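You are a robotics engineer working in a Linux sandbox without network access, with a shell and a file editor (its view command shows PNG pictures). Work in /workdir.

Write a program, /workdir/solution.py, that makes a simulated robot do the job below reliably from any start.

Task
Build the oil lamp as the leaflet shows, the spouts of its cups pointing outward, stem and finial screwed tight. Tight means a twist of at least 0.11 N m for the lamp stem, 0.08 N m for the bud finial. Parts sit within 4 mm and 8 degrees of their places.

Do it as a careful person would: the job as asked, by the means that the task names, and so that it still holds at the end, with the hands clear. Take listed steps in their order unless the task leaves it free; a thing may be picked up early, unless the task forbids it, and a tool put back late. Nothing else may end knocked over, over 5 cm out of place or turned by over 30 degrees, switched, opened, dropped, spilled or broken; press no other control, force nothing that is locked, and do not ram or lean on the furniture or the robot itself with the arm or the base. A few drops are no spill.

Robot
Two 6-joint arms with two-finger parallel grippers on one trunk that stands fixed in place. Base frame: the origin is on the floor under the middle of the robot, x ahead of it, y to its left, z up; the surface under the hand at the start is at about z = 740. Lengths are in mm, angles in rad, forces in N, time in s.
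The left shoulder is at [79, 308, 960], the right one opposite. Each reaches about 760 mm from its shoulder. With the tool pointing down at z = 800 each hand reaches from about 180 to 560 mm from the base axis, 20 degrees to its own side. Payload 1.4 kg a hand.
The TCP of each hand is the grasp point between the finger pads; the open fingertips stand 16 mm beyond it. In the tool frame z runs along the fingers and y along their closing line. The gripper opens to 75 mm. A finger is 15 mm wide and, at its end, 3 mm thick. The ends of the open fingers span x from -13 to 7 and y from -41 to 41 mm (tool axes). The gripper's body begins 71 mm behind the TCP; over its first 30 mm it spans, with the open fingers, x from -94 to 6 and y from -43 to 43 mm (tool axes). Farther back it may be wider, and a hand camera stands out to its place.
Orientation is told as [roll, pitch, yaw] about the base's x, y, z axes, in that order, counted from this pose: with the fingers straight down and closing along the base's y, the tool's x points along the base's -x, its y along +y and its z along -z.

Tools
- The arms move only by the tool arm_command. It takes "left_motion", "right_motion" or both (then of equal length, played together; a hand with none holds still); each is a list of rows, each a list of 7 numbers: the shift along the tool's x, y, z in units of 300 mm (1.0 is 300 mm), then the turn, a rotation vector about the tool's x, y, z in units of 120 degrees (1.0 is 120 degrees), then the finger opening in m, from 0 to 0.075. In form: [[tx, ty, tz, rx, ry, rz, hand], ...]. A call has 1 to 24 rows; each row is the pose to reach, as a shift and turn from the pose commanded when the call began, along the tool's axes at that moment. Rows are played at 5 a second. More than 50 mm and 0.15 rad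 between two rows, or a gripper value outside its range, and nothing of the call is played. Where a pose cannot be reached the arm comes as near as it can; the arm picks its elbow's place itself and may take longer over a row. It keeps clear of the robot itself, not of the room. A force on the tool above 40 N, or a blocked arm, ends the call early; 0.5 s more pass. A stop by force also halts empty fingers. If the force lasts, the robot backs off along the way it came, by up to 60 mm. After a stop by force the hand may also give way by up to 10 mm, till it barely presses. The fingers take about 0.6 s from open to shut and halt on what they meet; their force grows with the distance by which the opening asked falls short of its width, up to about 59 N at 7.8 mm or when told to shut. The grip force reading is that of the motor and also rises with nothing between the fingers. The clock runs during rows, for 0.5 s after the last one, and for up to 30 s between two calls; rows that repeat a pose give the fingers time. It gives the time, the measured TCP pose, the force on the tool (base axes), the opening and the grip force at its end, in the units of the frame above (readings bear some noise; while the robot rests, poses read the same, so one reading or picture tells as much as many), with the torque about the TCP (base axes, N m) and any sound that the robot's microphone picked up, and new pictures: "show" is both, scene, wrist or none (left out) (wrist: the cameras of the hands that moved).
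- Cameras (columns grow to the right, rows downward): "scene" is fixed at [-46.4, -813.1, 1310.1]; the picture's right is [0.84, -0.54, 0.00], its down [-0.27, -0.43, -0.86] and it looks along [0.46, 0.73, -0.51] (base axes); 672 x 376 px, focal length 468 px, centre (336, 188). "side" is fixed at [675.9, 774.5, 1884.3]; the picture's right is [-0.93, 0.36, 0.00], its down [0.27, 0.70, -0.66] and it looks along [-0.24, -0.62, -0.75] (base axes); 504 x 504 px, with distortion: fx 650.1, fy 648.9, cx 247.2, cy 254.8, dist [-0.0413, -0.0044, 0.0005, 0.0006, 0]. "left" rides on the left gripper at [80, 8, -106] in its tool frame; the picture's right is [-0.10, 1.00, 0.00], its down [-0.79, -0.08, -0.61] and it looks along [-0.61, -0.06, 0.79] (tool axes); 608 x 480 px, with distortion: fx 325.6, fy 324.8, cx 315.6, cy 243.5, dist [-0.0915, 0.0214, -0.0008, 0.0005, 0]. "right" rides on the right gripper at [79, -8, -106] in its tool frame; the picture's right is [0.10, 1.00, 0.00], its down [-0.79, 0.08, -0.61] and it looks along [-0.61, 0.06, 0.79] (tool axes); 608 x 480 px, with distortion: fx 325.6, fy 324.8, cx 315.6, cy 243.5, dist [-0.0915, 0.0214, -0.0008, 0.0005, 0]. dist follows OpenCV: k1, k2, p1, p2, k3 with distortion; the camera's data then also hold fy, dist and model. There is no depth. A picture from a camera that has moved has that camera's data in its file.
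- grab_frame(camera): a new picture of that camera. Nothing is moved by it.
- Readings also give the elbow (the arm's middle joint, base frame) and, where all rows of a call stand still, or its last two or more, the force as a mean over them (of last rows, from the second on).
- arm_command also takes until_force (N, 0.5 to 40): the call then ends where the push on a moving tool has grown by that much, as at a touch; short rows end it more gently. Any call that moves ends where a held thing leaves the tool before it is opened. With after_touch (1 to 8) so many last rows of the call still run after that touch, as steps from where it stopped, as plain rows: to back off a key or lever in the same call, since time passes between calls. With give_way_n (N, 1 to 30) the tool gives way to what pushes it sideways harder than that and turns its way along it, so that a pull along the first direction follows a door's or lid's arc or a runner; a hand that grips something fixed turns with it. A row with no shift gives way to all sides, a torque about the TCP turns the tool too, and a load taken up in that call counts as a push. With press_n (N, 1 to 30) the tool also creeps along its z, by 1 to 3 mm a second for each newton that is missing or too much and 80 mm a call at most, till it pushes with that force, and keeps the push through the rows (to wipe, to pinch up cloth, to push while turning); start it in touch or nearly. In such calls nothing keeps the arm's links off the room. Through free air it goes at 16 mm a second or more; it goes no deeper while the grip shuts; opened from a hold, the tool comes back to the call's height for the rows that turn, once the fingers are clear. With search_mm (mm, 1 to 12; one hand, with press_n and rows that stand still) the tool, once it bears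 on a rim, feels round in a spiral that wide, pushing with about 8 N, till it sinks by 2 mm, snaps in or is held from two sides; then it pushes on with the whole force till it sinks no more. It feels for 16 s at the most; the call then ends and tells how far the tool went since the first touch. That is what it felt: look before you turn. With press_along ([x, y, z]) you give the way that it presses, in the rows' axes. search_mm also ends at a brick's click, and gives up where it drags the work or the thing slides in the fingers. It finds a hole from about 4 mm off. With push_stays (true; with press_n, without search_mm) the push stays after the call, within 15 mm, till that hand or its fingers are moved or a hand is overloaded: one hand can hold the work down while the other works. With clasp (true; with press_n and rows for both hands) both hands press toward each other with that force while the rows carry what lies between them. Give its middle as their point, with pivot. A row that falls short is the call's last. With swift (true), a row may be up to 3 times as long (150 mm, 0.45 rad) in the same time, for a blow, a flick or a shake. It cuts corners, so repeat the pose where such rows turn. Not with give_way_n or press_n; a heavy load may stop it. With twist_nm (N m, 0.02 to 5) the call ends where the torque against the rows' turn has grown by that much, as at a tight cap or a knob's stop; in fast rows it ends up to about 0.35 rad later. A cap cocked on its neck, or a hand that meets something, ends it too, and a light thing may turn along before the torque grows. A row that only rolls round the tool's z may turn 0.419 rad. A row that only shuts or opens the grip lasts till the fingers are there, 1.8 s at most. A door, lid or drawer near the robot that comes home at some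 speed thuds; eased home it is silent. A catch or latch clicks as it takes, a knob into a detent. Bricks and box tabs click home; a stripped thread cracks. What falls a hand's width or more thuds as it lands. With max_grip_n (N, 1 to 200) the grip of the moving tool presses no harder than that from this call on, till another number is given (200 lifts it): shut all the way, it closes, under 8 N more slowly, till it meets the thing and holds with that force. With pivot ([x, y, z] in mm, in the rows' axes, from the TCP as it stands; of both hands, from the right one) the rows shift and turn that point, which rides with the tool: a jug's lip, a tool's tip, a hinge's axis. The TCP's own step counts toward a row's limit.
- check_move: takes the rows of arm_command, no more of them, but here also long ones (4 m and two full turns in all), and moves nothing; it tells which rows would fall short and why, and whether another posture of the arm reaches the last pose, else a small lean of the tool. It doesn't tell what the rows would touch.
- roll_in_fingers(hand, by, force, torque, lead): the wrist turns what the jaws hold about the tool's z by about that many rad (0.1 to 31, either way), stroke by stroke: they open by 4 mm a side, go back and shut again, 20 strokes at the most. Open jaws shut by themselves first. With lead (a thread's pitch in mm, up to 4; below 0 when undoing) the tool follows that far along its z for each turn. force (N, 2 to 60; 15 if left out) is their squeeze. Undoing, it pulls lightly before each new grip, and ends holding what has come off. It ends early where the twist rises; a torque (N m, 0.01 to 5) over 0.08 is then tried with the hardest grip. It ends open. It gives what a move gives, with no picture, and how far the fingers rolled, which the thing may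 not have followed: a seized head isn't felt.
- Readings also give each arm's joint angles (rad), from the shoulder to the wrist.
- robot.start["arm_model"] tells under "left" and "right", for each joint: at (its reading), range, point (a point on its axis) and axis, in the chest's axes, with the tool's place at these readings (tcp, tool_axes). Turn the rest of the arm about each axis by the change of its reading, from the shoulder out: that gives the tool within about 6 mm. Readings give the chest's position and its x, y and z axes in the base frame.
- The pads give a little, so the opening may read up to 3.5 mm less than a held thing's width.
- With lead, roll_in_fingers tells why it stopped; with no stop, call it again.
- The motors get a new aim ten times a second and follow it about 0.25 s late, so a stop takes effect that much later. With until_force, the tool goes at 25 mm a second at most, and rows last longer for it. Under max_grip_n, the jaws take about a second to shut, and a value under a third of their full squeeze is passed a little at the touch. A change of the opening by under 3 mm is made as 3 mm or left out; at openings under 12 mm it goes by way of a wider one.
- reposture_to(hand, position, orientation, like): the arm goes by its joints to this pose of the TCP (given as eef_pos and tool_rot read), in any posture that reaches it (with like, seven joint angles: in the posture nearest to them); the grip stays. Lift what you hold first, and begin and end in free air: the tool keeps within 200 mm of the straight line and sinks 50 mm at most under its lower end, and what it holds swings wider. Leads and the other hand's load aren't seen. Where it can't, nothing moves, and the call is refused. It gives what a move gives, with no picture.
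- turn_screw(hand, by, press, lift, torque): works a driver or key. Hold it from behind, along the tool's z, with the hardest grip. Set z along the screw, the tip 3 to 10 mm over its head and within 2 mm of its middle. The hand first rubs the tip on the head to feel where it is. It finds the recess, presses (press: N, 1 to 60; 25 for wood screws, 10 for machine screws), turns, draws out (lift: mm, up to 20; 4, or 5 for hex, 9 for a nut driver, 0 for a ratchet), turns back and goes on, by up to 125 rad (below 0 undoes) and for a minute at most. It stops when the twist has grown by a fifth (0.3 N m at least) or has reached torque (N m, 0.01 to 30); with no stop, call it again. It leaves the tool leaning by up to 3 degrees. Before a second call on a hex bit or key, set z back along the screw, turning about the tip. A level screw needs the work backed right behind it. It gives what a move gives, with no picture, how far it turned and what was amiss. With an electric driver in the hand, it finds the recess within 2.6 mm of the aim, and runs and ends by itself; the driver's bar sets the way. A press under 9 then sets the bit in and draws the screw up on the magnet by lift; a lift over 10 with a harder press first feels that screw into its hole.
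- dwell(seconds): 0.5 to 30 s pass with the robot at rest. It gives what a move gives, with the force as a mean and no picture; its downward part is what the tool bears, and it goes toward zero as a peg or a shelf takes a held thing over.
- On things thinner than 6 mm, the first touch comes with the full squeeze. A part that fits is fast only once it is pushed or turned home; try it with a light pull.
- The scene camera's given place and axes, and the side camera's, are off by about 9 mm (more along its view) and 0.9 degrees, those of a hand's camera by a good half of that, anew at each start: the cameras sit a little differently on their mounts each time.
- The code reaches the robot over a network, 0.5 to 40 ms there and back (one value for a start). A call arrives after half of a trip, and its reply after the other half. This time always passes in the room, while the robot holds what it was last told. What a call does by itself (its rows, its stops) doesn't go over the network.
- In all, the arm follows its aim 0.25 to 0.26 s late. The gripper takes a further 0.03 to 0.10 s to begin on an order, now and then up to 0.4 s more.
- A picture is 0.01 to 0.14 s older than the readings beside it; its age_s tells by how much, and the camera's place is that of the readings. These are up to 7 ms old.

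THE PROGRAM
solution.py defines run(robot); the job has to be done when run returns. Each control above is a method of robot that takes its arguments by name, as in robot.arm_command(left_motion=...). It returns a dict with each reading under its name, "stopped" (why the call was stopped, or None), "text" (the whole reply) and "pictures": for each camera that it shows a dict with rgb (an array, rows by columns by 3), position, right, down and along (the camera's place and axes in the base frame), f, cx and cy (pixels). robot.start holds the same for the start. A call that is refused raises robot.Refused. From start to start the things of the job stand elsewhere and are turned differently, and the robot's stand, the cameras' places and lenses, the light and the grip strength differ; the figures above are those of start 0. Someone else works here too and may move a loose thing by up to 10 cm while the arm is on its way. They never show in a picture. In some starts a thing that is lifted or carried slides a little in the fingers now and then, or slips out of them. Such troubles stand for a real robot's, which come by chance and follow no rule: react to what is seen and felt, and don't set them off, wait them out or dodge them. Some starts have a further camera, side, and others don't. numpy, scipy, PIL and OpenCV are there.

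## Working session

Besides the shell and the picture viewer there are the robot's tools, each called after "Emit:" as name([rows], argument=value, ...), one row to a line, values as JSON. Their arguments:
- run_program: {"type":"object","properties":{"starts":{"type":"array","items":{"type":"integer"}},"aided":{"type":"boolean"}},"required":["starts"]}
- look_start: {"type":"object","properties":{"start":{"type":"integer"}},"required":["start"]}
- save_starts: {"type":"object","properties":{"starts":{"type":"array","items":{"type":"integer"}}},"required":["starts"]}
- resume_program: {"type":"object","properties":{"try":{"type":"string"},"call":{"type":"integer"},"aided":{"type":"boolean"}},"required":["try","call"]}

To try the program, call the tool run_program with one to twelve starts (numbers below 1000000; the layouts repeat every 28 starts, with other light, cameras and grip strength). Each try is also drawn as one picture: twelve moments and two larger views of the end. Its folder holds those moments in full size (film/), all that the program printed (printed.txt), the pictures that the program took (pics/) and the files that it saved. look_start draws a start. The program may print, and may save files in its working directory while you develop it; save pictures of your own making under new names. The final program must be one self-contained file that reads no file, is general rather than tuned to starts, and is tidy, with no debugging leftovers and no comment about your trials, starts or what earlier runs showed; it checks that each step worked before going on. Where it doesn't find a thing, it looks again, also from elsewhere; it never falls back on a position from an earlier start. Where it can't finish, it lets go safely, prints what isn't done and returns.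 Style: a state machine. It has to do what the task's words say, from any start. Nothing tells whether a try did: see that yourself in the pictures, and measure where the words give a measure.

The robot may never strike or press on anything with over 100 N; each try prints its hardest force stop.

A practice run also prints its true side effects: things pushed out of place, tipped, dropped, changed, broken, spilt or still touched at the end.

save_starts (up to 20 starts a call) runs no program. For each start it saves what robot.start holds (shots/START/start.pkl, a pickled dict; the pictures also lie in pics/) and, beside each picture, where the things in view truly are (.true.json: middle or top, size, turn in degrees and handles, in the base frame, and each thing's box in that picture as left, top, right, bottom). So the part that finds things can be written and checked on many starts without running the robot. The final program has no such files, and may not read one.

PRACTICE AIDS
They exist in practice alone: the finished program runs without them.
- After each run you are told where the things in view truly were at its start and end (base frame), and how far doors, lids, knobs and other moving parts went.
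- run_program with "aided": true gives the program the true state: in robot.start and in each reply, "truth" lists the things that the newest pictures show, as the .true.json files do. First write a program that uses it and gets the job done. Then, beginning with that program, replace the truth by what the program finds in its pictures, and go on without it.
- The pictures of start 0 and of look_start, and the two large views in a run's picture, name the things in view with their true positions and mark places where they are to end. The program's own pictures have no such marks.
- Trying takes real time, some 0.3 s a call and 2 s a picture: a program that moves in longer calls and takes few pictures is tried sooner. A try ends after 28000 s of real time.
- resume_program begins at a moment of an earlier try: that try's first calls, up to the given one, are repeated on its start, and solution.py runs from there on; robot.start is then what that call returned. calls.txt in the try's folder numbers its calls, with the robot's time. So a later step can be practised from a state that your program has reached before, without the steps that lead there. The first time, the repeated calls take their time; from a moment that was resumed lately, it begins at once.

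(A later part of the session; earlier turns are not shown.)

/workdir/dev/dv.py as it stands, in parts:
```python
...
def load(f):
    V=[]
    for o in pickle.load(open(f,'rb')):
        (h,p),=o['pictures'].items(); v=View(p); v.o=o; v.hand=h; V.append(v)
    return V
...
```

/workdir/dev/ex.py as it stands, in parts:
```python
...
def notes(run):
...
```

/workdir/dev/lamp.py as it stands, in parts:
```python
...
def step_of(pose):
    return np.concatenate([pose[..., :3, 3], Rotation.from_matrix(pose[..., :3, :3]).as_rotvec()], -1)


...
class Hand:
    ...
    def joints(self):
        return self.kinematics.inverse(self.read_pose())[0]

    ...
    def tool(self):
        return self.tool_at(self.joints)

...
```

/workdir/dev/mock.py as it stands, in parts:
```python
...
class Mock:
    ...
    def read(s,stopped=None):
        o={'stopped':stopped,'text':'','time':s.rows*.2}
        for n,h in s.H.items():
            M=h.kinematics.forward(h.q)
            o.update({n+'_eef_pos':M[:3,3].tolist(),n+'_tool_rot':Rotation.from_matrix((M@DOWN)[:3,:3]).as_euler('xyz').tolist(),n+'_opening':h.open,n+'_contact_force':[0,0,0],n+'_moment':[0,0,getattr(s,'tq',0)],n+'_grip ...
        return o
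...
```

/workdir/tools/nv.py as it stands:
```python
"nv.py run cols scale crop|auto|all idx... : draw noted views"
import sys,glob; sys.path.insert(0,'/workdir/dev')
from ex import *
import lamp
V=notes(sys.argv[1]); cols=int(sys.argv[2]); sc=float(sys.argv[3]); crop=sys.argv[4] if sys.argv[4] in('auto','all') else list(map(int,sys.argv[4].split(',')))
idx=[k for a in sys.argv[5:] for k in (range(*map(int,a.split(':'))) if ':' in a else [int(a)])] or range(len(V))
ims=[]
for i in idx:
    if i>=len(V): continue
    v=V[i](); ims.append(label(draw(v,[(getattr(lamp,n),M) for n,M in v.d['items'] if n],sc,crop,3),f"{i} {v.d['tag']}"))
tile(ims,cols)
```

View /workdir/tmp/b.png

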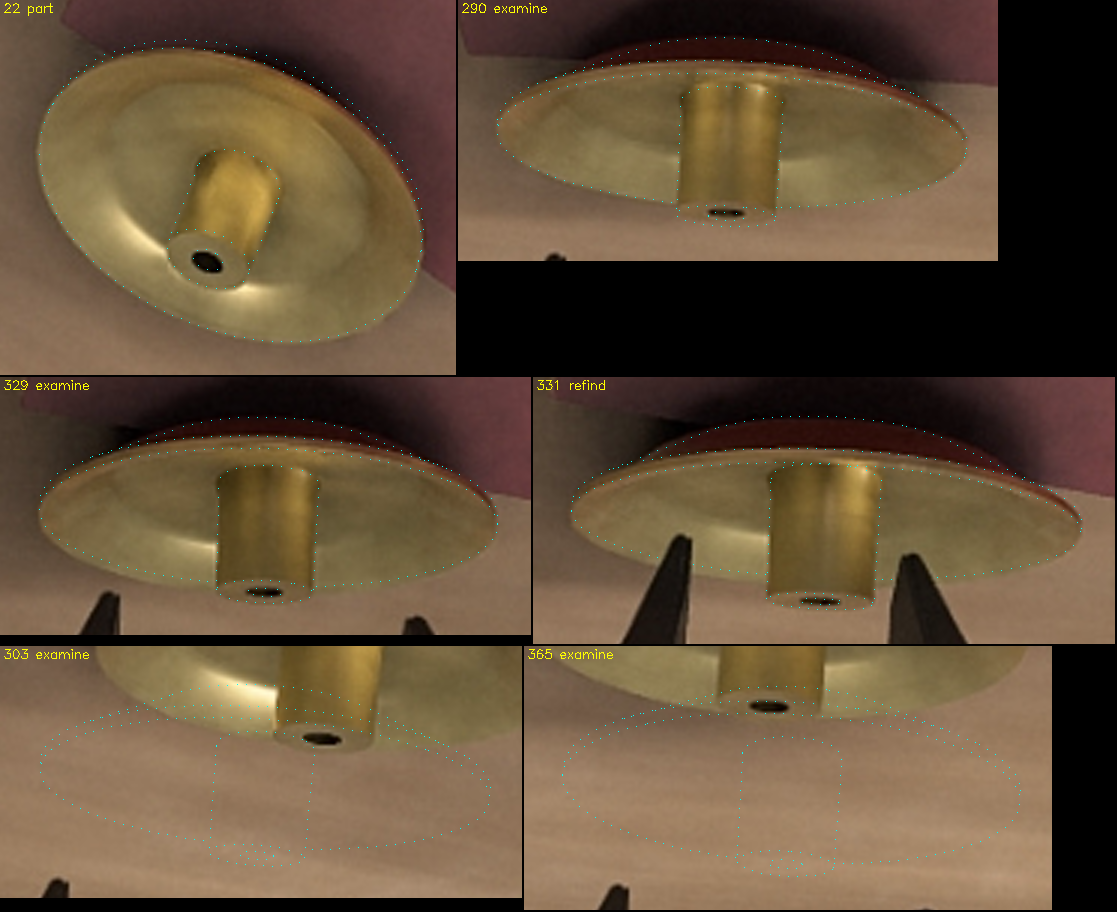

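View /workdir/tmp/a.png

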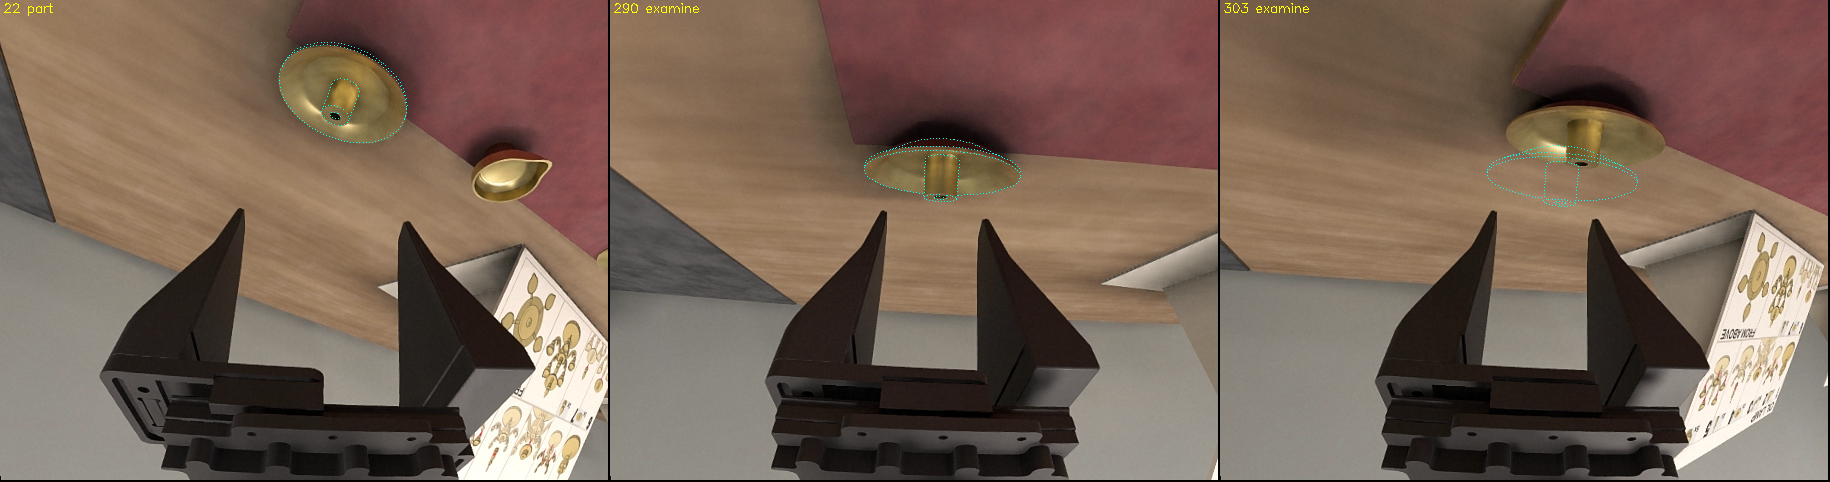

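```bash
cd /workdir; cat src/40_hand.py; sed -n 700,716p runs/037_start43/out.txt | cut -c1-250; grep -n errors runs/037_start43/out.txt runs/037_start54/out.txt | cut -c1-330
```

```text
# ---------------------------------------------------------------------------------------------
# One arm: kinematics, calibration and moves
# ---------------------------------------------------------------------------------------------

OPEN = 75.0
FINE = np.array([np.inf, np.inf, np.inf, 0.0013, 0.0015, 0.008])


class Kinematics:
    """Forward and closed-form inverse kinematics of the six moving joints."""

    def __init__(self, model, chest):
        moving = np.flatnonzero(np.diff(model["range"])[:, 0] > 0)
        self.at, self.range = np.array(model["at"])[moving], np.array(model["range"])[moving]
        self.points, self.axes = np.array(model["point"])[moving] + chest, unit(np.array(model["axis"])[moving])
        self.home = frame(Rotation.from_matrix(np.transpose(model["tool_axes"])).as_matrix(), model["tcp"] + chest)
        along = np.linalg.lstsq(np.c_[self.axes[4], -self.axes[5]], self.points[5] - self.points[4], rcond=None)[0]
        wrist = self.points[4] + along[0] * self.axes[4]
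        self.wrist = apply(inv(self.home), wrist)
        self.offset = norm((self.points[1] - self.points[0])[:2])
        self.links = norm(np.diff(np.r_[self.points[1:4], [wrist]], axis=0))
        at_home = self.angles(self.home)[0]
        self.sense = np.sign(np.diag(wrap(self.angles(self.forward(self.at + 0.02 * np.eye(6)))[0] - at_home)))
        self.zero = self.at - self.sense * at_home

    def chain(self, joints):
        """How each link has moved from home."""
        moves = [np.eye(4)]
        for point, axis, angle in zip(self.points, self.axes, np.moveaxis(joints - self.at, -1, 0)):
            moves.append(moves[-1] @ turn(np.multiply.outer(angle, axis), point))
        return moves[1:]

    def forward(self, joints):
        return self.chain(joints)[-1] @ self.home

    def jacobian(self, joints):
        """Small step of the tool, in its own frame, for each joint's turn."""
        return step_of(inv(self.forward(joints)) @ self.forward(joints + 1e-5 * np.eye(6))).T / 1e-5

    def weight(self, joints):
        """Rough torque of gravity on each joint, in N m."""
        moves = self.chain(joints)
        middles = [self.points[0], self.points[1:3].mean(0), self.points[2:4].mean(0), self.points[4], self.points[5],
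                   apply(self.home, [-40, 0, -95])]
        masses = [0, 1.5, 1.0, 0.45, 0.4, 0.7]
        return np.stack([sum(np.cross(apply(moves[k], middles[k]) - apply(moves[j], self.points[j]),
                                      -9.81e-3 * masses[k] * Z) * (moves[j][..., :3, :3] @ self.axes[j])
                             for k in range(j, 6)).sum(-1) for j in range(6)], -1)

    def angles(self, tool):
        upper, fore, short = self.links
        wrist = apply(tool, self.wrist) - [*self.points[0, :2], self.points[1, 2]]
        azimuth = heading(wrist)
        out, side = toward(azimuth), toward(azimuth + np.pi / 2)
        pitch = np.arctan2(tool[..., 2, 2], (tool[..., :3, 2] * out).sum(-1))
        far = norm(wrist[..., :2]) - self.offset - short * np.cos(pitch)
        high = wrist[..., 2] - short * np.sin(pitch)
        span = np.hypot(far, high)
        elbow = np.arccos(np.clip((span ** 2 - upper ** 2 - fore ** 2) / (2 * upper * fore), -1, 1))
        shoulder = np.arctan2(high, far) + np.arctan2(fore * np.sin(elbow), upper + fore * np.cos(elbow))
        top = np.multiply.outer(np.cos(pitch), Z) - np.sin(pitch)[..., None] * out
        roll = np.arctan2((top * tool[..., :3, 1]).sum(-1), -(top * tool[..., :3, 0]).sum(-1))
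        swing = np.arcsin(np.clip((tool[..., :3, 2] * side).sum(-1), -1, 1))
        return np.stack([azimuth, shoulder, elbow, wrap(shoulder - elbow - pitch), swing, roll], -1), upper + fore - span

    def inverse(self, tool):
        """Joints for a tool pose, and how far they stay from their limits (below 0: out of reach)."""
        angles, slack = self.angles(tool)
        joints = self.zero + self.sense * angles
        room = np.minimum(joints - self.range[:, 0], self.range[:, 1] - joints).min(-1)
        return joints, np.minimum(room, slack / 100)


class Interrupted(Exception):
    """A step did not go as planned."""


class OutOfReach(Interrupted):
    """An arm could not get to a pose."""


class Resisted(Interrupted):
    """A turn has met the twist at which it was to stop."""


class Hand:
    """An arm with its gripper and camera. Poses are true ones, as far as the calibration knows."""

    def __init__(self, robot, name):
        self.robot, self.name, self.reply = robot, name, robot.start
        self.kinematics = Kinematics(robot.start["arm_model"][name], np.array(robot.start["chest position"]))
        self.shoulder = self.kinematics.points[0] * [1, 1, 0]
        self.given_mount = inv(self.read_pose()) @ View(robot.start["pictures"][name]).given
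        self.errors = np.zeros(16)
        self.lags = np.array([[-7, -21, -13, -10, -8, -9], [6, 14, 7, 8, 8, 9]]) / 1000
        self.taps = np.full((2, 6), 0.019)
        self.aim = self.joints
        self.synced = self.calibrated = False
        self.asked = OPEN
        self.part = self.held = self.width = self.match = None

    # Calibration: joint zeros (6), the camera's seat (6) and the sag of joints 2 to 5 (4).

    def deviation(self, joints, errors=None):
        errors = self.errors if errors is None else errors
        return errors[:6] + np.r_[0, errors[12:], 0] * self.kinematics.weight(joints)

    def mount(self, errors=None):
        return self.given_mount @ nudge((self.errors if errors is None else errors)[6:12])

    def tool_at(self, joints, errors=None):
        return self.kinematics.forward(joints + self.deviation(joints, errors))

    def joints_for(self, tool):
        joints, room = self.kinematics.inverse(tool)
        joints = joints - self.deviation(joints)
        limits = self.kinematics.range
        return joints, np.minimum(room, np.minimum(joints - limits[:, 0], limits[:, 1] - joints).min(-1))

    def strain(self, tools):
        """Cost of tool poses near the joints' limits or the robot's stand; infinite beyond them."""
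        room = self.joints_for(tools)[1]
        balls = apply(tools, [[0, 0, 0], [-20, 0, -45], [-44, 0, -90], [-44, 0, -166], [-44, 0, -230], [87, 0, -116]])
        over = np.stack([balls[..., 0], abs(balls[..., 1]), balls[..., 2]], -1) - [174, 435, 880]
        stand = norm(np.maximum(over, 0)) + np.minimum(over.max(-1), 0)
        shoulder = np.hypot(norm((balls - self.shoulder)[..., :2]), np.maximum(balls[..., 2] - 993, 0)) - 70
        gap = (np.minimum(stand, shoulder) - [7, 35, 50, 24, 5, -8]).min(-1)
        cost = np.maximum(1 - room / 0.25, 0) ** 2 + 2 * np.maximum(1 - gap / 35, 0) ** 2
        return np.where((room > 0.03) & (gap > 0), cost, np.inf)

    # Readings

    def reading(self, what):
        return self.reply[f"{self.name}_{what}"]

    def read_pose(self):
        return frame(Rotation.from_euler("xyz", self.reading("tool_rot")).as_matrix(), self.reading("eef_pos")) @ DOWN

    @property
    def joints(self):
        return self.kinematics.inverse(self.read_pose())[0]

    @property
    def tool(self):
        return self.tool_at(self.joints)

    def look(self):
        return self.view_of(self.robot.grab_frame(camera=self.name)["pictures"][self.name])

    def view_of(self, picture):
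        view = View(picture)
        view.joints = self.kinematics.inverse(view.given @ inv(self.given_mount))[0]
        view.hand, view.opening, view.last_row = self, self.reading("opening"), 345
        self.locate(view)
        return view

    def locate(self, view):
        view.tool = self.tool_at(view.joints)
        view.pose = view.tool @ self.mount()
        view.blockers = [(finger_shape(view.opening), view.tool)]

    # Moves

    def command(self, steps, **options):
        """Plays small steps (n x 6) from the commanded pose."""
        rows = np.c_[steps / np.repeat([300, 120 * DEG], 3), np.full(len(steps), self.asked / 1000)]
        self.reply = self.robot.arm_command(**{self.name + "_motion": rows.tolist()}, **options)
        short = [key for key in self.reply if "out of reach" in key]
        if self.reply["stopped"] or short:
            self.aim, self.synced = self.joints, False
            if not self.reply["stopped"]:
                return OutOfReach(short[0])
            resisted = "twist_nm" in options and any(word in self.reply["stopped"] for word in ("twist", "torque"))
            return (Resisted if resisted else Interrupted)(self.reply["stopped"])

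    def sync(self):
        """Makes the commanded pose known again; needs free air."""
        if not self.synced:
            pose = self.read_pose()
            self.aim = self.joints
            self.reply = self.robot.reposture_to(
                hand=self.name, position=pose[:3, 3].tolist(),
                orientation=Rotation.from_matrix((pose @ DOWN)[:3, :3]).as_euler("xyz").tolist(),
                like=list(self.reading("joint angles")))
            self.synced = True

    def play(self, aims, hold=1, **options):
        """Leads the motors through these joint angles."""
        aims = np.r_[aims, np.tile(aims[-1], (hold, 1))]
        for first in range(0, len(aims), 24):
            part = aims[first:first + 24]
            steps = step_of(inv(self.kinematics.forward(self.aim)) @ self.kinematics.forward(part))
            trouble = self.command(steps, **options)
            if trouble:
                raise trouble
            self.aim = part[-1]

    def follow(self, path, pace=40.0, hold=1, **options):
        """Runs along joint angles, with the aim ahead of each joint by what its friction takes."""
        path = np.r_[[self.joints], path]
        lead, aims = self.aim - path[0], [self.aim]
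        for before, after in zip(path, path[1:]):
            lead = np.clip(lead + 4 * (after - before), *self.lags)
            goal = np.clip(after + lead, *(self.kinematics.range + [0.01, -0.01]).T)
            between = np.linspace(aims[-1], goal, 9)
            poses = self.kinematics.forward(between)
            steps = step_of(inv(poses[:-1]) @ poses[1:])
            count = 8 * max(norm(steps[:, :3]).max() / pace, norm(steps[:, 3:]).max() / 0.14)
            aims += list(np.linspace(aims[-1], goal, int(count) + 2)[1:])
        self.play(np.array(aims[1:]), hold, **options)
        with open("moves.pkl", "ab") as f: __import__("pickle").dump((self.name, path, np.array(aims), self.joints, hold, self.part and self.part.kind.name), f)  #DEV
        return lead

    def line(self, tool, pace=15.0, hold=1, touching=False):
        """Moves the tool straight to a pose; in free air it learns how far the joints lag."""
        start, before = self.tool, self.joints
        step = step_of(inv(start) @ tool)
        count = int(max(norm(step[:3]) / pace, norm(step[3:]) / 0.12)) + 1
        joints, room = self.joints_for(start @ nudge(np.linspace(0, 1, count + 1)[1:, None] * step))
        if room.min() < -0.005:
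            raise OutOfReach("out of reach")
        lead = self.follow(joints, 45.0, hold)
        if not touching:
            learnt = (self.lags == lead) & (abs(self.joints - before) > 0.008)
            self.lags += 0.4 * learnt * np.clip(self.aim - self.joints - lead, -0.008, 0.008)

    def creep(self, step):
        """Turns the sticky wrist joints by a small step, with short taps whose strength it learns."""
        goal = self.joints + step
        for _ in range(9):
            before = self.joints
            off = (goal - before).clip(-0.05, 0.05) * (abs(goal - before) > FINE)
            if not off.any():
                break
            aim, way = np.r_[self.aim[:3], (before + self.lags.mean(0))[3:]] + off, ((off > 0).astype(int), range(6))
            self.play(np.array([aim + np.sign(off) * (self.taps[way] + abs(off).clip(max=0.008)), aim]), 0)
            share = np.divide(self.joints - before, off, out=np.ones(6), where=off != 0)
            self.taps[way] = np.clip(self.taps[way] + 0.0015 * (share < 0.3) - 0.002 * (share > 1.7), 0.006, 0.035)
            note("    tap", None, [], off[3:] * 1000, (self.joints - before)[3:] * 1000, self.taps[way][3:] * 1000)  #DEV

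    def relax(self):
        """Stops pushing: aims each joint at the middle of the play that its friction gives it."""
        self.play((self.joints + self.lags.mean(0))[None], 0)

    def grip(self, opening, **options):
        self.asked = float(np.clip(opening, 0, OPEN))
        self.command(np.zeros((2, 6)), **options)
        return self.reading("opening")


def calibrate(hands, sightings, fingers, places):
    """Fits the hands' errors and the base's places (x, y, turn) to what the cameras saw.

    A sighting is (hand, place's index, joints, base in the camera's frame, whitening matrix);
    fingers holds (hand, tool in the camera's frame, whitening matrix).
    """
    spread = np.r_[np.array([0.7, 1, 1, 1.2, 1, 3]) * DEG, 5, 5, 7, [0.5 * DEG] * 3, np.array([0.05, 0.1, 0.3, 0.3]) * DEG]
    seen = [[np.array(column) for column in zip(*(s[1:] for s in sightings if s[0] is hand))] for hand in hands]

    def misfit(values):
        errors, spots = values[:16 * len(hands)].reshape(-1, 16) * spread, values[16 * len(hands):].reshape(-1, 3)
        bases = standing(spots)
        parts = [values[:16 * len(hands)], (spots - np.reshape(places, (-1, 3))).ravel() * 0.01]
        for hand, error, data in zip(hands, errors, seen):
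            parts += [white @ step_of(inv(local) @ inv(hand.mount(error))) for who, local, white in fingers if who is hand]
            if data:
                index, joints, local, white = data
                off = step_of(inv(local) @ inv(hand.tool_at(joints, error) @ hand.mount(error)) @ bases[index])
                off = (white @ off[..., None])[..., 0]
                parts.append((off / (1 + (norm(off)[:, None] / 5) ** 2) ** 0.25).ravel())
        return np.concatenate(parts)

    start = np.r_[np.ravel([hand.errors / spread for hand in hands]), np.ravel(places)]
    values = least_squares(misfit, start, x_scale="jac", max_nfev=8).x
    for hand, errors in zip(hands, values[:16 * len(hands)].reshape(-1, 16)):
        hand.errors = errors * spread
    return list(values[16 * len(hands):].reshape(-1, 3))


def whitening(information, slack):
    """Matrix that scales a fit's error to unit size, allowing for slack (modes) besides the picture's noise."""
    covariance = np.linalg.inv(information + 1e-6 * np.eye(6)) * 4 + slack @ slack.T
    return np.linalg.cholesky(np.linalg.inv(covariance)).T


102s fitted#298 cup 2 0.59 120 [0.29 0.48 0.4 ][0.07 0.62 0.54]
102s spout [  0.   -17.78 -26.46  -1.94]
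102s STATE choose
102s STATE search
103s part#299 dish 0.19 [ 673.13 -274.55  753.  ] 0.20 179.28 3814.85
103s explored#300 right 1065.02 1031.46 26 [0, 0, 0, 0, 1, 0]
103s part#301 dish 0.42 [ 629.57 -272.74  754.93] 17.66 176.90 3504.53
103s explored#302 right 555.07 430.68 3 [0, 0, 0, 0, 0, 0]
103s STATE choose
103s STATE plan
103s plan dish [ 629.57 -272.74  754.93] right False 0.00 2.80 0.40 0.18 0.00
103s STATE pick
103s examine#303 dish 0.02 [-2.3 -0.68 1.72][-0.17 -0.97 -0.7 ]
106s anew#304 dish 0.15 [ 597.03 -295.63  765.57] 21.23
pick: the dish is not where it was
106s STATE recover
107s lamp#305 0.55 1517 [ 0.56 -0.85 0.24][-0.1  0.26 -0.97]
runs/037_start43/out.txt:13:6s errors right [-0.0, 0.75, 0.16, 2.78, -0.39, -2.19] [ -2.19 -3.86 -10.5 ][-0.05 -0.43 0.24] [-0.02 -0.01  0.36  0.05] [461.38  51.2    0.57]
runs/037_start43/out.txt:24:13s errors left [0.61, 0.19, 0.31, 2.17, 1.6, 0.67] [-3.4 -0.67 0.36][ 0.13 -0.44 0.57] [-0.01  0.03  0.21 -0.02] [462.74  50.3    0.21]
runs/037_start54/out.txt:13:6s errors right [-0.0, 0.75, 0.15, 5.23, -0.48, -0.22] [ -2.88  0.81 -11.06][ 0.7 -0.2 0.4] [ 0.06 -0.07  0.39 -0.03] [502.75  -0.49  -0.48]
runs/037_start54/out.txt:24:15s errors left [0.97, -0.22, 0.58, 2.2, 1.33, 2.24] [-1.67 0.09 -3.16][-0.16 -0.52 0.59] [ 0.02  0.01  0.21 -0.02] [509.21  -7.    -1.71]
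```

```bash
cd /workdir/dev; python - <<'E'
from ex import *
V=notes('037_start43')
for i in (22,290,299,301,303,314,316,327,329,331,339,352,363,365):
    v=V[i](); print(i,v.d['tag'],v.joints.round(3),v.tool[:3,3],step_of(v.tool@DOWN)[3:]/DEG, [M[:3,3] for n,M in v.d['items']][:1], list(v.d.keys()))
E
```

```text
22 part [ 0.1   1.1   0.6   0.99  1.59 -0.36] [ 621.08 -266.27  867.56] [ -4.02 -22.46  27.61] [array([ 625.08, -272.76,  744.06])] ['tag', 'pic', 'pose', 'tool', 'joints', 'opening', 'items']
290 examine [0.07 0.94 1.18 0.48 1.65 0.12] [ 606.65 -272.46  803.42] [ -1.96 -27.98  -2.3 ] [array([ 619.13, -270.99,  742.61])] ['tag', 'pic', 'pose', 'tool', 'joints', 'opening', 'items']
299 part [0.03 1.15 0.47 1.03 1.57 0.45] [ 632.97 -265.58  875.5 ] [  5.81 -24.   -21.85] [array([ 673.1 , -274.58,  741.  ])] ['tag', 'pic', 'pose', 'tool', 'joints', 'opening', 'items']
301 part [ 0.1   1.08  0.59  0.98  1.59 -0.36] [ 626.88 -264.85  878.3 ] [ -4.7 -24.3  27.9] [array([ 625.93, -272.9 ,  743.5 ])] ['tag', 'pic', 'pose', 'tool', 'joints', 'opening', 'items']
303 examine [-0.06  1.03  1.    0.61  1.24 -0.37] [ 616.28 -297.4   804.48] [ 13.11 -28.38  23.29] [array([ 628.67, -272.31,  744.42])] ['tag', 'pic', 'pose', 'tool', 'joints', 'opening', 'items']
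314 part [ 0.1   1.1   0.56  0.99  1.59 -0.36] [ 626.84 -266.51  878.25] [ -4.65 -24.06  27.59] [array([ 626.12, -273.33,  743.84])] ['tag', 'pic', 'pose', 'tool', 'joints', 'opening', 'items']
316 examine [0.07 0.95 1.16 0.47 1.66 0.12] [ 611.5  -270.5   803.82] [ -2.38 -28.69  -1.6 ] [array([ 629.5 , -273.41,  744.36])] ['tag', 'pic', 'pose', 'tool', 'joints', 'opening', 'items']
327 part [ 0.13  0.94  0.9   0.82  1.6  -1.12] [ 629.35 -272.58  878.87] [-14.05 -21.73  71.81] [array([ 618.92, -273.09,  740.82])] ['tag', 'pic', 'pose', 'tool', 'joints', 'opening', 'items']
329 examine [-0.02  1.05  0.96  0.69  1.37 -0.18] [ 605.76 -285.42  799.22] [  9.21 -22.78  13.38] [array([ 618.94, -274.15,  741.71])] ['tag', 'pic', 'pose', 'tool', 'joints', 'opening', 'items']
331 refind [-0.01  1.11  0.94  0.64  1.37 -0.19] [ 615.31 -280.76  779.01] [  9.03 -23.95  14.75] [array([ 620.1 , -270.5 ,  741.61])] ['tag', 'pic', 'pose', 'tool', 'joints', 'opening', 'items']
339 examine [0.17 1.14 0.78 0.83 1.99 0.55] [ 611.66 -255.25  805.24] [-15.88 -25.54 -23.27] [array([ 623.38, -270.07,  742.31])] ['tag', 'pic', 'pose', 'tool', 'joints', 'opening', 'items']
352 examine [0.18 1.15 0.83 0.75 2.02 0.58] [ 614.97 -253.39  790.24] [-16.69 -27.39 -24.93] [array([ 624.35, -269.74,  744.09])] ['tag', 'pic', 'pose', 'tool', 'joints', 'opening', 'items']
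363 part [ 0.1   1.09  0.56  0.99  1.59 -0.36] [ 628.76 -265.56  880.01] [ -4.52 -24.64  27.61] [array([ 629.3 , -272.26,  743.05])] ['tag', 'pic', 'pose', 'tool', 'joints', 'opening', 'items']
365 examine [0.07 0.93 1.2  0.42 1.66 0.11] [ 612.59 -270.78  803.3 ] [ -2.18 -30.09  -1.38] [array([ 632.92, -269.54,  743.63])] ['tag', 'pic', 'pose', 'tool', 'joints', 'opening', 'items']
```

```bash
cd /workdir; python tools/nv.py 037_start43 3 1 0,0,608,400 290 316 365 301 314 363; ls runs/037_start43; grep -n "" runs/037_start43/calls.txt | tail -150 | head -70 | cut -c1-200
```

```text
calls.txt
film
film.png
moves.pkl
notes.pkl
out.txt
pics
printed.txt
solution.py
606:606 878.3 s arm_command
607:607 879.3 s arm_command
608:608 880.2 s arm_command
609:609 881.2 s arm_command
610:610 882.1 s arm_command
611:611 882.1 s grab_frame
612:612 883.3 s arm_command
613:613 884.2 s arm_command
614:614 885.2 s arm_command
615:615 886.1 s arm_command
616:616 887.0 s arm_command
617:617 887.1 s grab_frame
618:618 888.2 s arm_command
619:619 888.3 s grab_frame
620:620 890.0 s arm_command
621:621 891.1 s arm_command
622:622 891.2 s grab_frame
623:623 892.3 s arm_command
624:624 893.5 s arm_command
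625:625 895.4 s arm_command
626:626 895.4 s grab_frame
627:627 899.1 s arm_command
628:628 899.2 s grab_frame
629:629 903.2 s arm_command
630:630 903.3 s grab_frame
631:631 904.7 s arm_command
632:632 906.0 s arm_command
633:633 907.2 s arm_command
634:634 908.9 s arm_command
635:635 908.9 s grab_frame
636:636 915.1 s arm_command
637:637 915.1 s grab_frame
638:638 916.9 s arm_command
639:639 917.6 s arm_command
640:640 917.7 s grab_frame
641:641 918.8 s arm_command
642:642 919.8 s arm_command
643:643 919.8 s grab_frame
644:644 920.9 s arm_command
645:645 921.9 s arm_command
646:646 922.8 s arm_command
647:647 923.7 s arm_command
648:648 924.7 s arm_command
649:649 925.6 s arm_command
650:650 926.6 s arm_command
651:651 927.5 s arm_command
652:652 927.5 s grab_frame
653:653 928.6 s arm_command
654:654 929.6 s arm_command
655:655 929.6 s grab_frame
656:656 931.4 s arm_command
657:657 933.1 s arm_command
658:658 933.1 s grab_frame
659:659 934.9 s arm_command
660:660 935.8 s arm_command
661:661 936.5 s arm_command
662:662 936.6 s grab_frame
663:663 937.7 s arm_command
664:664 938.6 s arm_command
665:665 939.6 s arm_command
666:666 939.6 s grab_frame
667:667 940.7 s arm_command
668:668 941.7 s arm_command
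669:669 942.6 s arm_command
670:670 943.5 s arm_command
671:671 944.5 s arm_command
672:672 944.5 s grab_frame
673:673 945.6 s arm_command
674:674 946.6 s arm_command
675:675 946.6 s grab_frame
```

View /workdir/tmp/a.png

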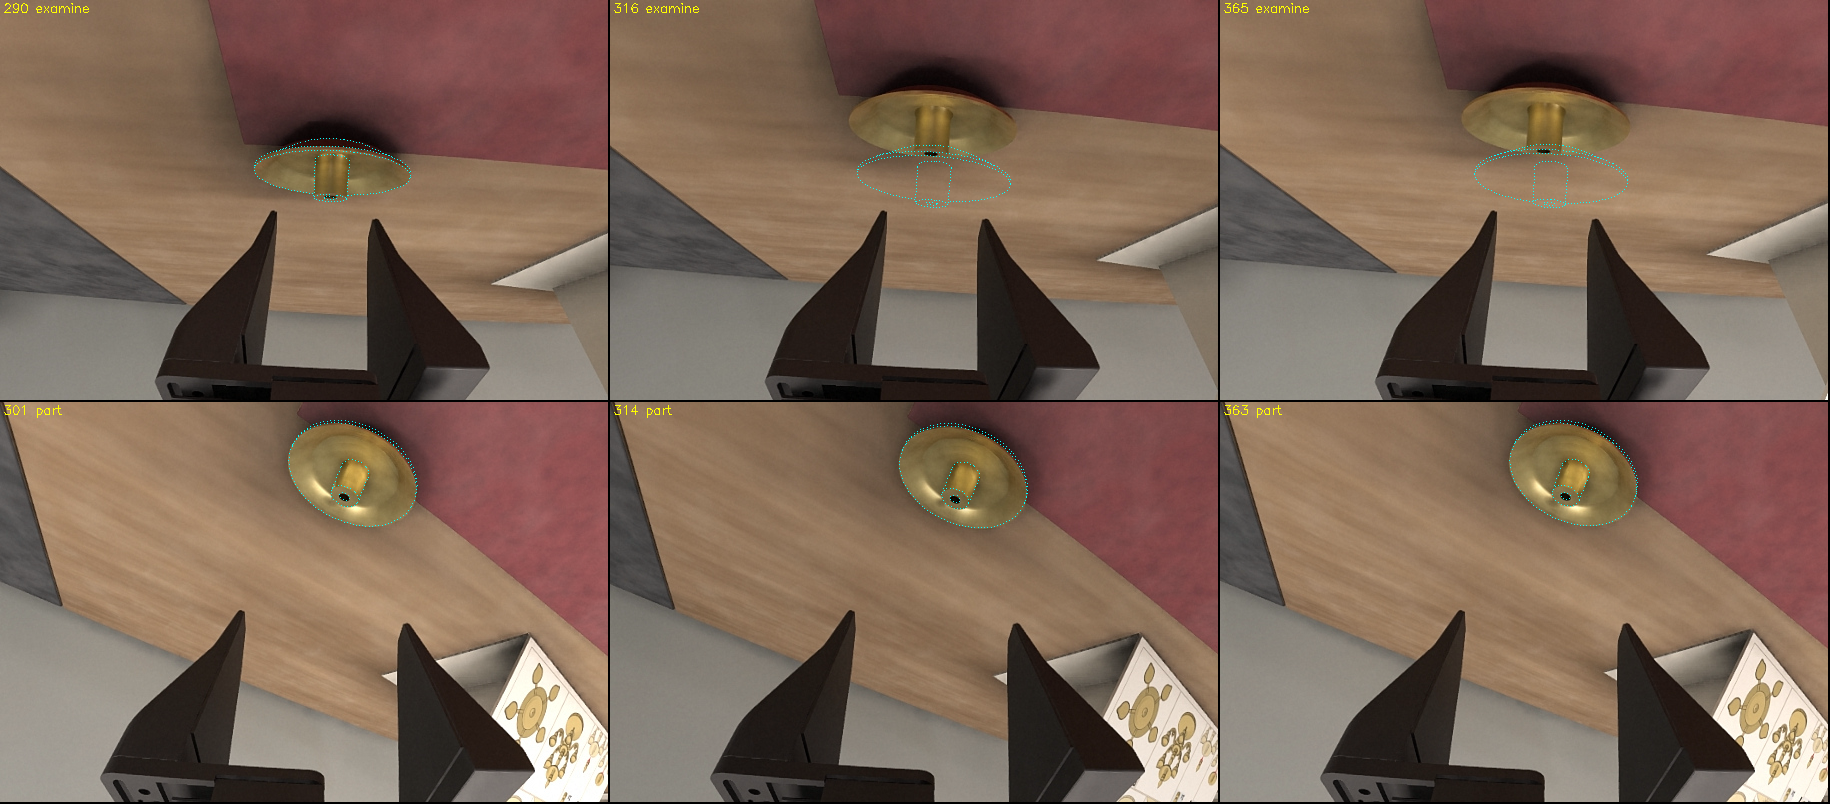

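```bash
cd /workdir; ls runs/037_start43/pics | tail -8; ls runs/037_start43/pics | wc -l; python - <<'E'
import json,glob,pickle,numpy as np
np.set_printoptions(precision=3,suppress=True,linewidth=200)
fs=sorted(glob.glob('runs/037_start43/pics/*.json'))
print(open(fs[-1]).read()[:900])
f=open('runs/037_start43/moves.pkl','rb'); M=[]
while True:
    try: M.append(pickle.load(f))
    except EOFError: break
tg={290:[0.07,0.94,1.18,0.48,1.65,0.12],303:[-0.06,1.03,1.,0.61,1.24,-0.37],316:[0.07,0.95,1.16,0.47,1.66,0.12],329:[-0.02,1.05,0.96,0.69,1.37,-0.18],339:[0.17,1.14,0.78,0.83,1.99,0.55],365:[0.07,0.93,1.2,0.42,1.66,0.11]}
for k,q in tg.items():
    i=np.argmin([abs(m[3]-q).max() for m in M]); m=M[i]
    print(k,i,'len',len(m[2]),'hold',m[4]); print(m[1]); print(' last aim',m[2][-1],'\n got     ',m[3])
E
```

```text
804_right.json
804_right.png
806_right.json
806_right.png
808_right.json
808_right.png
810_right.json
810_right.png
442
{"position": [502.5, -268.0, 858.0], "right": [-0.0159, 0.998, -0.0614], "down": [0.3163, 0.0632, 0.9466], "along": [0.9485, -0.0043, -0.3167], "f": 325.6, "cx": 315.6, "cy": 243.5, "fy": 324.8, "dist": [-0.0915, 0.0214, -0.0008, 0.0005, 0], "model": "radial", "age_s": 0.093}
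290 227 len 25 hold 2
[[1.155 0.779 1.043 1.286 1.994 1.585]
 [1.174 0.295 1.389 1.431 1.993 1.606]
 [1.174 0.295 1.389 1.431 1.993 1.606]
 [0.073 0.612 1.34  0.637 1.649 0.12 ]
 [0.073 0.612 1.34  0.637 1.649 0.12 ]
 [0.071 0.934 1.185 0.472 1.648 0.119]]
 last aim [0.069 0.946 1.179 0.456 1.633 0.113] 
 got      [0.068 0.937 1.176 0.479 1.65  0.125]
303 232 len 4 hold 2
[[ 0.101  1.097  0.561  0.993  1.593 -0.364]
 [-0.05   1.018  1.033  0.609  1.232 -0.364]]
 last aim [-0.052  0.986  1.047  0.594  1.217 -0.37 ] 
 got      [-0.063  1.032  0.993  0.622  1.235 -0.372]
316 237 len 5 hold 2
[[ 0.097  1.105  0.546  1.003  1.592 -0.361]
 [ 0.074  0.937  1.18   0.472  1.657  0.12 ]]
 last aim [0.071 0.906 1.194 0.456 1.665 0.133] 
 got      [0.074 0.948 1.156 0.476 1.656 0.115]
329 242 len 10 hold 2
[[ 0.132  0.942  0.888  0.823  1.604 -1.113]
 [-0.014  1.036  0.982  0.67   1.366 -0.177]]
 last aim [-0.016  1.048  0.996  0.654  1.352 -0.163] 
 got      [-0.016  1.053  0.953  0.695  1.369 -0.179]
339 249 len 20 hold 2
[[ 0.915  0.61   1.187  1.067  1.591 -0.34 ]
 [ 0.921  0.444  1.039  1.381  1.592 -0.335]
 [ 0.921  0.444  1.039  1.381  1.592 -0.335]
 [ 0.175  1.152  0.766  0.848  1.992  0.548]]
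 last aim [0.173 1.161 0.761 0.826 1.999 0.56 ] 
 got      [0.167 1.133 0.784 0.83  1.987 0.546]
365 259 len 5 hold 2
[[ 0.098  1.106  0.535  1.004  1.588 -0.36 ]
 [ 0.074  0.931  1.202  0.436  1.653  0.116]]
 last aim [0.072 0.896 1.223 0.414 1.659 0.128] 
 got      [0.073 0.931 1.198 0.426 1.653 0.109]
```

```bash
cd /workdir/dev; python - <<'E'
import pickle,glob,numpy as np
np.set_printoptions(precision=3,suppress=True,linewidth=200)
def load(fn):
    f=open(fn,'rb'); M=[]
    while True:
        try: M.append(pickle.load(f))
        except EOFError: return M
rows=[]
for run in sorted(glob.glob('../runs/037*')):
    M=load(run+'/moves.pkl'); N=load(run+'/notes.pkl'); got=np.array([m[3] for m in M]); seen=set()
    for i,d in enumerate(N):
        if d['tag'] in('examine','explored','base','lamp?','refind','held') and d['joints'].tobytes() not in seen:
            seen.add(d['joints'].tobytes())
            e=abs(got-d['joints']).max(1); k=e.argmin(); m=M[k]
            a=m[2]; tail=abs(np.diff(a,axis=0)).max(0)
            # time needed at speed v beyond the rows
            def late(v):
                q=a[0].copy(); 
                for r in a[1:]: q+=np.clip(r-q,-v*0.2,v*0.2)
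                return (abs(a[-1]-q)/v)[:4].max()
            rows.append((run[-2:],i,d['tag'],e[k],m[4],late(0.5),tail,d['joints']-got[k]))
rows.sort(key=lambda r:-r[3])
print(len(rows),np.percentile([r[3] for r in rows],[50,75,90,95,99]))
for r in rows[:30]: print(r[0],r[1],r[2],round(r[3],4),'hold',r[4],'late',round(r[5],2),r[6],r[7])
print()
for r in sorted(rows,key=lambda r:-r[5])[:25]: print(r[0],r[1],r[2],round(r[3],4),'hold',r[4],'late',round(r[5],2),r[6],r[7])
E
```

```text
737 [0.004 0.007 0.01  0.015 0.031]
75 200 explored 0.3105 hold 1 late 0.0 [0.08  0.077 0.075 0.005 0.002 0.005] [-0.311 -0.018 -0.046  0.106  0.    -0.215]
75 237 explored 0.3029 hold 1 late 0.0 [0.08  0.077 0.075 0.005 0.002 0.005] [-0.303 -0.085  0.024  0.054 -0.004  0.058]
75 198 explored 0.204 hold 1 late 0.68 [0.003 0.126 0.138 0.017 0.003 0.089] [ 0.17  -0.068  0.063  0.005  0.004  0.204]
75 36 explored 0.0763 hold 1 late 0.0 [0.08  0.077 0.075 0.005 0.002 0.005] [ 0.07  -0.006  0.006 -0.001  0.002 -0.076]
31 7 base 0.0492 hold 1 late 0.0 [0.006 0.052 0.095 0.065 0.003 0.124] [-0.001 -0.024  0.049 -0.027  0.001 -0.   ]
54 26 explored 0.0394 hold 1 late 0.0 [0.038 0.06  0.096 0.039 0.004 0.104] [-0.001 -0.02   0.039 -0.024 -0.001 -0.002]
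75 250 explored 0.0354 hold 1 late 1.3 [0.062 0.106 0.193 0.127 0.006 0.002] [-0.001  0.018 -0.035  0.018 -0.002 -0.002]
43 5 base 0.0326 hold 1 late 0.0 [0.004 0.019 0.036 0.017 0.001 0.131] [-0.001 -0.016  0.033 -0.016  0.001  0.002]
75 231 explored 0.029 hold 1 late 0.16 [0.039 0.066 0.105 0.06  0.003 0.1  ] [-0.001  0.015 -0.029  0.016 -0.002 -0.002]
75 139 held 0.0279 hold 2 late 0.0 [0.    0.047 0.031 0.046 0.    0.   ] [ 0.002  0.014 -0.028  0.015  0.002  0.001]
75 158 held 0.0277 hold 1 late 0.0 [0.047 0.065 0.048 0.108 0.    0.092] [-0.003  0.014 -0.028  0.017 -0.003 -0.003]
31 30 explored 0.0275 hold 1 late 0.0 [0.037 0.036 0.062 0.025 0.003 0.102] [-0.004 -0.013  0.027 -0.017 -0.004 -0.003]
75 162 refind 0.0248 hold 2 late 0.0 [0.017 0.005 0.051 0.041 0.006 0.032] [-0.002  0.01  -0.025  0.016 -0.003 -0.002]
75 159 examine 0.0234 hold 2 late 0.0 [0.    0.059 0.028 0.078 0.005 0.001] [-0.004  0.013 -0.023  0.013 -0.002 -0.003]
75 137 examine 0.0218 hold 2 late 0.0 [0.024 0.078 0.083 0.029 0.019 0.143] [ 0.003  0.01  -0.022  0.013  0.003  0.002]
43 302 explored 0.021 hold 1 late 0.0 [0.009 0.01  0.014 0.006 0.006 0.119] [ 0.003 -0.02   0.006 -0.021  0.008 -0.006]
43 24 explored 0.0204 hold 1 late 0.0 [0.009 0.01  0.014 0.006 0.006 0.119] [-0.001 -0.01   0.02  -0.012  0.001 -0.002]
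75 89 held 0.0188 hold 2 late 0.0 [0.001 0.039 0.024 0.031 0.005 0.   ] [-0.003  0.012 -0.019  0.008 -0.005 -0.002]
28 3 base 0.0186 hold 1 late 0.56 [0.009 0.112 0.156 0.135 0.013 0.079] [-0.002  0.011 -0.019  0.011  0.    -0.002]
35 6 base 0.018 hold 1 late 0.0 [0.006 0.    0.001 0.001 0.001 0.131] [-0.001 -0.01   0.018 -0.008 -0.001 -0.002]
28 275 refind 0.0178 hold 2 late 0.0 [0.002 0.023 0.035 0.048 0.007 0.022] [-0.004  0.009 -0.018  0.011 -0.001 -0.004]
28 274 examine 0.0176 hold 2 late 0.0 [0.089 0.099 0.041 0.058 0.008 0.049] [-0.004  0.009 -0.018  0.01  -0.001 -0.004]
75 206 explored 0.0173 hold 1 late 1.3 [0.062 0.106 0.193 0.127 0.006 0.002] [ 0.001 -0.01   0.017 -0.002  0.001  0.001]
31 384 examine 0.0172 hold 2 late 0.0 [0.029 0.036 0.03  0.026 0.036 0.085] [-0.     0.009 -0.017  0.012 -0.002 -0.003]
31 2 base 0.0172 hold 1 late 0.0 [0.007 0.    0.001 0.001 0.001 0.13 ] [-0.004 -0.008  0.017 -0.012 -0.001 -0.003]
75 9 base 0.0171 hold 1 late 0.0 [0.007 0.013 0.034 0.018 0.002 0.145] [ 0.001 -0.008  0.017 -0.008  0.002  0.001]
75 161 examine 0.017 hold 2 late 0.0 [0.048 0.051 0.057 0.081 0.123 0.058] [-0.002  0.007 -0.017  0.008 -0.003 -0.005]
75 213 explored 0.0166 hold 1 late 0.13 [0.064 0.133 0.121 0.025 0.003 0.056] [-0.001  0.008 -0.017  0.01  -0.002 -0.002]
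75 163 held 0.0165 hold 2 late 0.0 [0.001 0.071 0.012 0.022 0.    0.   ] [-0.002  0.007 -0.016  0.01  -0.001 -0.003]
31 386 refind 0.0164 hold 2 late 0.0 [0.024 0.011 0.045 0.072 0.007 0.029] [-0.     0.009 -0.016  0.011 -0.001 -0.001]

35 5 base 0.013 hold 1 late 1.98 [0.004 0.194 0.298 0.236 0.009 0.01 ] [-0.002  0.006 -0.013  0.009  0.002 -0.003]
75 240 explored 0.0062 hold 1 late 1.61 [0.011 0.125 0.162 0.04  0.003 0.004] [ 0.001 -0.002  0.006 -0.005  0.    -0.   ]
75 197 explored 0.0047 hold 1 late 1.52 [0.003 0.159 0.195 0.077 0.008 0.011] [-0.004  0.005 -0.003 -0.    -0.004 -0.004]
54 10 base 0.0046 hold 1 late 1.52 [0.009 0.178 0.289 0.221 0.002 0.018] [-0.    -0.001  0.004 -0.005  0.    -0.   ]
31 3 base 0.0112 hold 1 late 1.47 [0.012 0.175 0.283 0.224 0.002 0.022] [-0.005 -0.002  0.008 -0.011 -0.004 -0.004]
75 219 explored 0.0093 hold 1 late 1.42 [0.062 0.116 0.165 0.078 0.002 0.074] [ 0.006 -0.009  0.009 -0.004  0.003  0.004]
75 218 explored 0.0103 hold 1 late 1.37 [0.06  0.122 0.153 0.056 0.004 0.122] [ 0.004 -0.006  0.01  -0.005  0.003  0.004]
75 242 explored 0.0082 hold 1 late 1.37 [0.06  0.122 0.153 0.056 0.004 0.122] [ 0.005 -0.004  0.008 -0.005  0.004  0.005]
75 250 explored 0.0354 hold 1 late 1.3 [0.062 0.106 0.193 0.127 0.006 0.002] [-0.001  0.018 -0.035  0.018 -0.002 -0.002]
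75 206 explored 0.0173 hold 1 late 1.3 [0.062 0.106 0.193 0.127 0.006 0.002] [ 0.001 -0.01   0.017 -0.002  0.001  0.001]
35 11 base 0.0006 hold 1 late 1.2 [0.008 0.149 0.249 0.213 0.011 0.005] [ 0.001  0.    -0.     0.001  0.     0.   ]
31 306 explored 0.004 hold 1 late 1.19 [0.034 0.113 0.15  0.039 0.    0.067] [-0.004 -0.002  0.004 -0.004 -0.001 -0.003]
75 215 explored 0.0054 hold 1 late 1.17 [0.022 0.129 0.153 0.026 0.004 0.143] [-0.001  0.001  0.003 -0.005 -0.001  0.   ]
75 239 explored 0.0049 hold 1 late 1.17 [0.022 0.129 0.153 0.026 0.005 0.143] [ 0.001  0.001  0.003 -0.005  0.     0.002]
75 190 explored 0.0096 hold 1 late 1.04 [0.011 0.13  0.174 0.087 0.004 0.109] [-0.002 -0.01   0.006  0.003 -0.006 -0.008]
43 4 base 0.0053 hold 1 late 1.04 [0.007 0.11  0.204 0.185 0.01  0.071] [-0.005 -0.002  0.003  0.001 -0.002 -0.005]
54 47 held 0.0058 hold 1 late 0.97 [0.03  0.096 0.161 0.069 0.015 0.019] [ 0.001 -0.003  0.006 -0.004  0.001  0.001]
75 216 explored 0.0025 hold 1 late 0.97 [0.026 0.13  0.148 0.023 0.004 0.004] [ 0.     0.001  0.001 -0.002  0.001  0.   ]
28 10 base 0.0041 hold 1 late 0.94 [0.006 0.142 0.218 0.182 0.009 0.008] [-0.001 -0.002  0.003 -0.004  0.001 -0.001]
31 157 explored 0.0055 hold 1 late 0.94 [0.078 0.103 0.178 0.118 0.001 0.001] [-0.003 -0.003  0.005 -0.005 -0.002 -0.002]
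28 163 held 0.0069 hold 2 late 0.92 [0.074 0.131 0.177 0.099 0.004 0.025] [-0.    -0.004  0.007 -0.004 -0.     0.   ]
31 143 explored 0.0046 hold 1 late 0.89 [0.077 0.1   0.174 0.118 0.001 0.001] [-0.003 -0.001  0.004 -0.005 -0.001 -0.003]
31 164 explored 0.005 hold 1 late 0.89 [0.078 0.095 0.174 0.118 0.001 0.001] [-0.004 -0.002  0.005 -0.005 -0.001 -0.001]
31 150 explored 0.0072 hold 1 late 0.89 [0.077 0.095 0.174 0.114 0.001 0.001] [-0.003 -0.003  0.007 -0.007 -0.001 -0.   ]
31 136 explored 0.0051 hold 1 late 0.89 [0.077 0.099 0.174 0.117 0.001 0.001] [-0.003 -0.003  0.005 -0.005 -0.002 -0.002]
```

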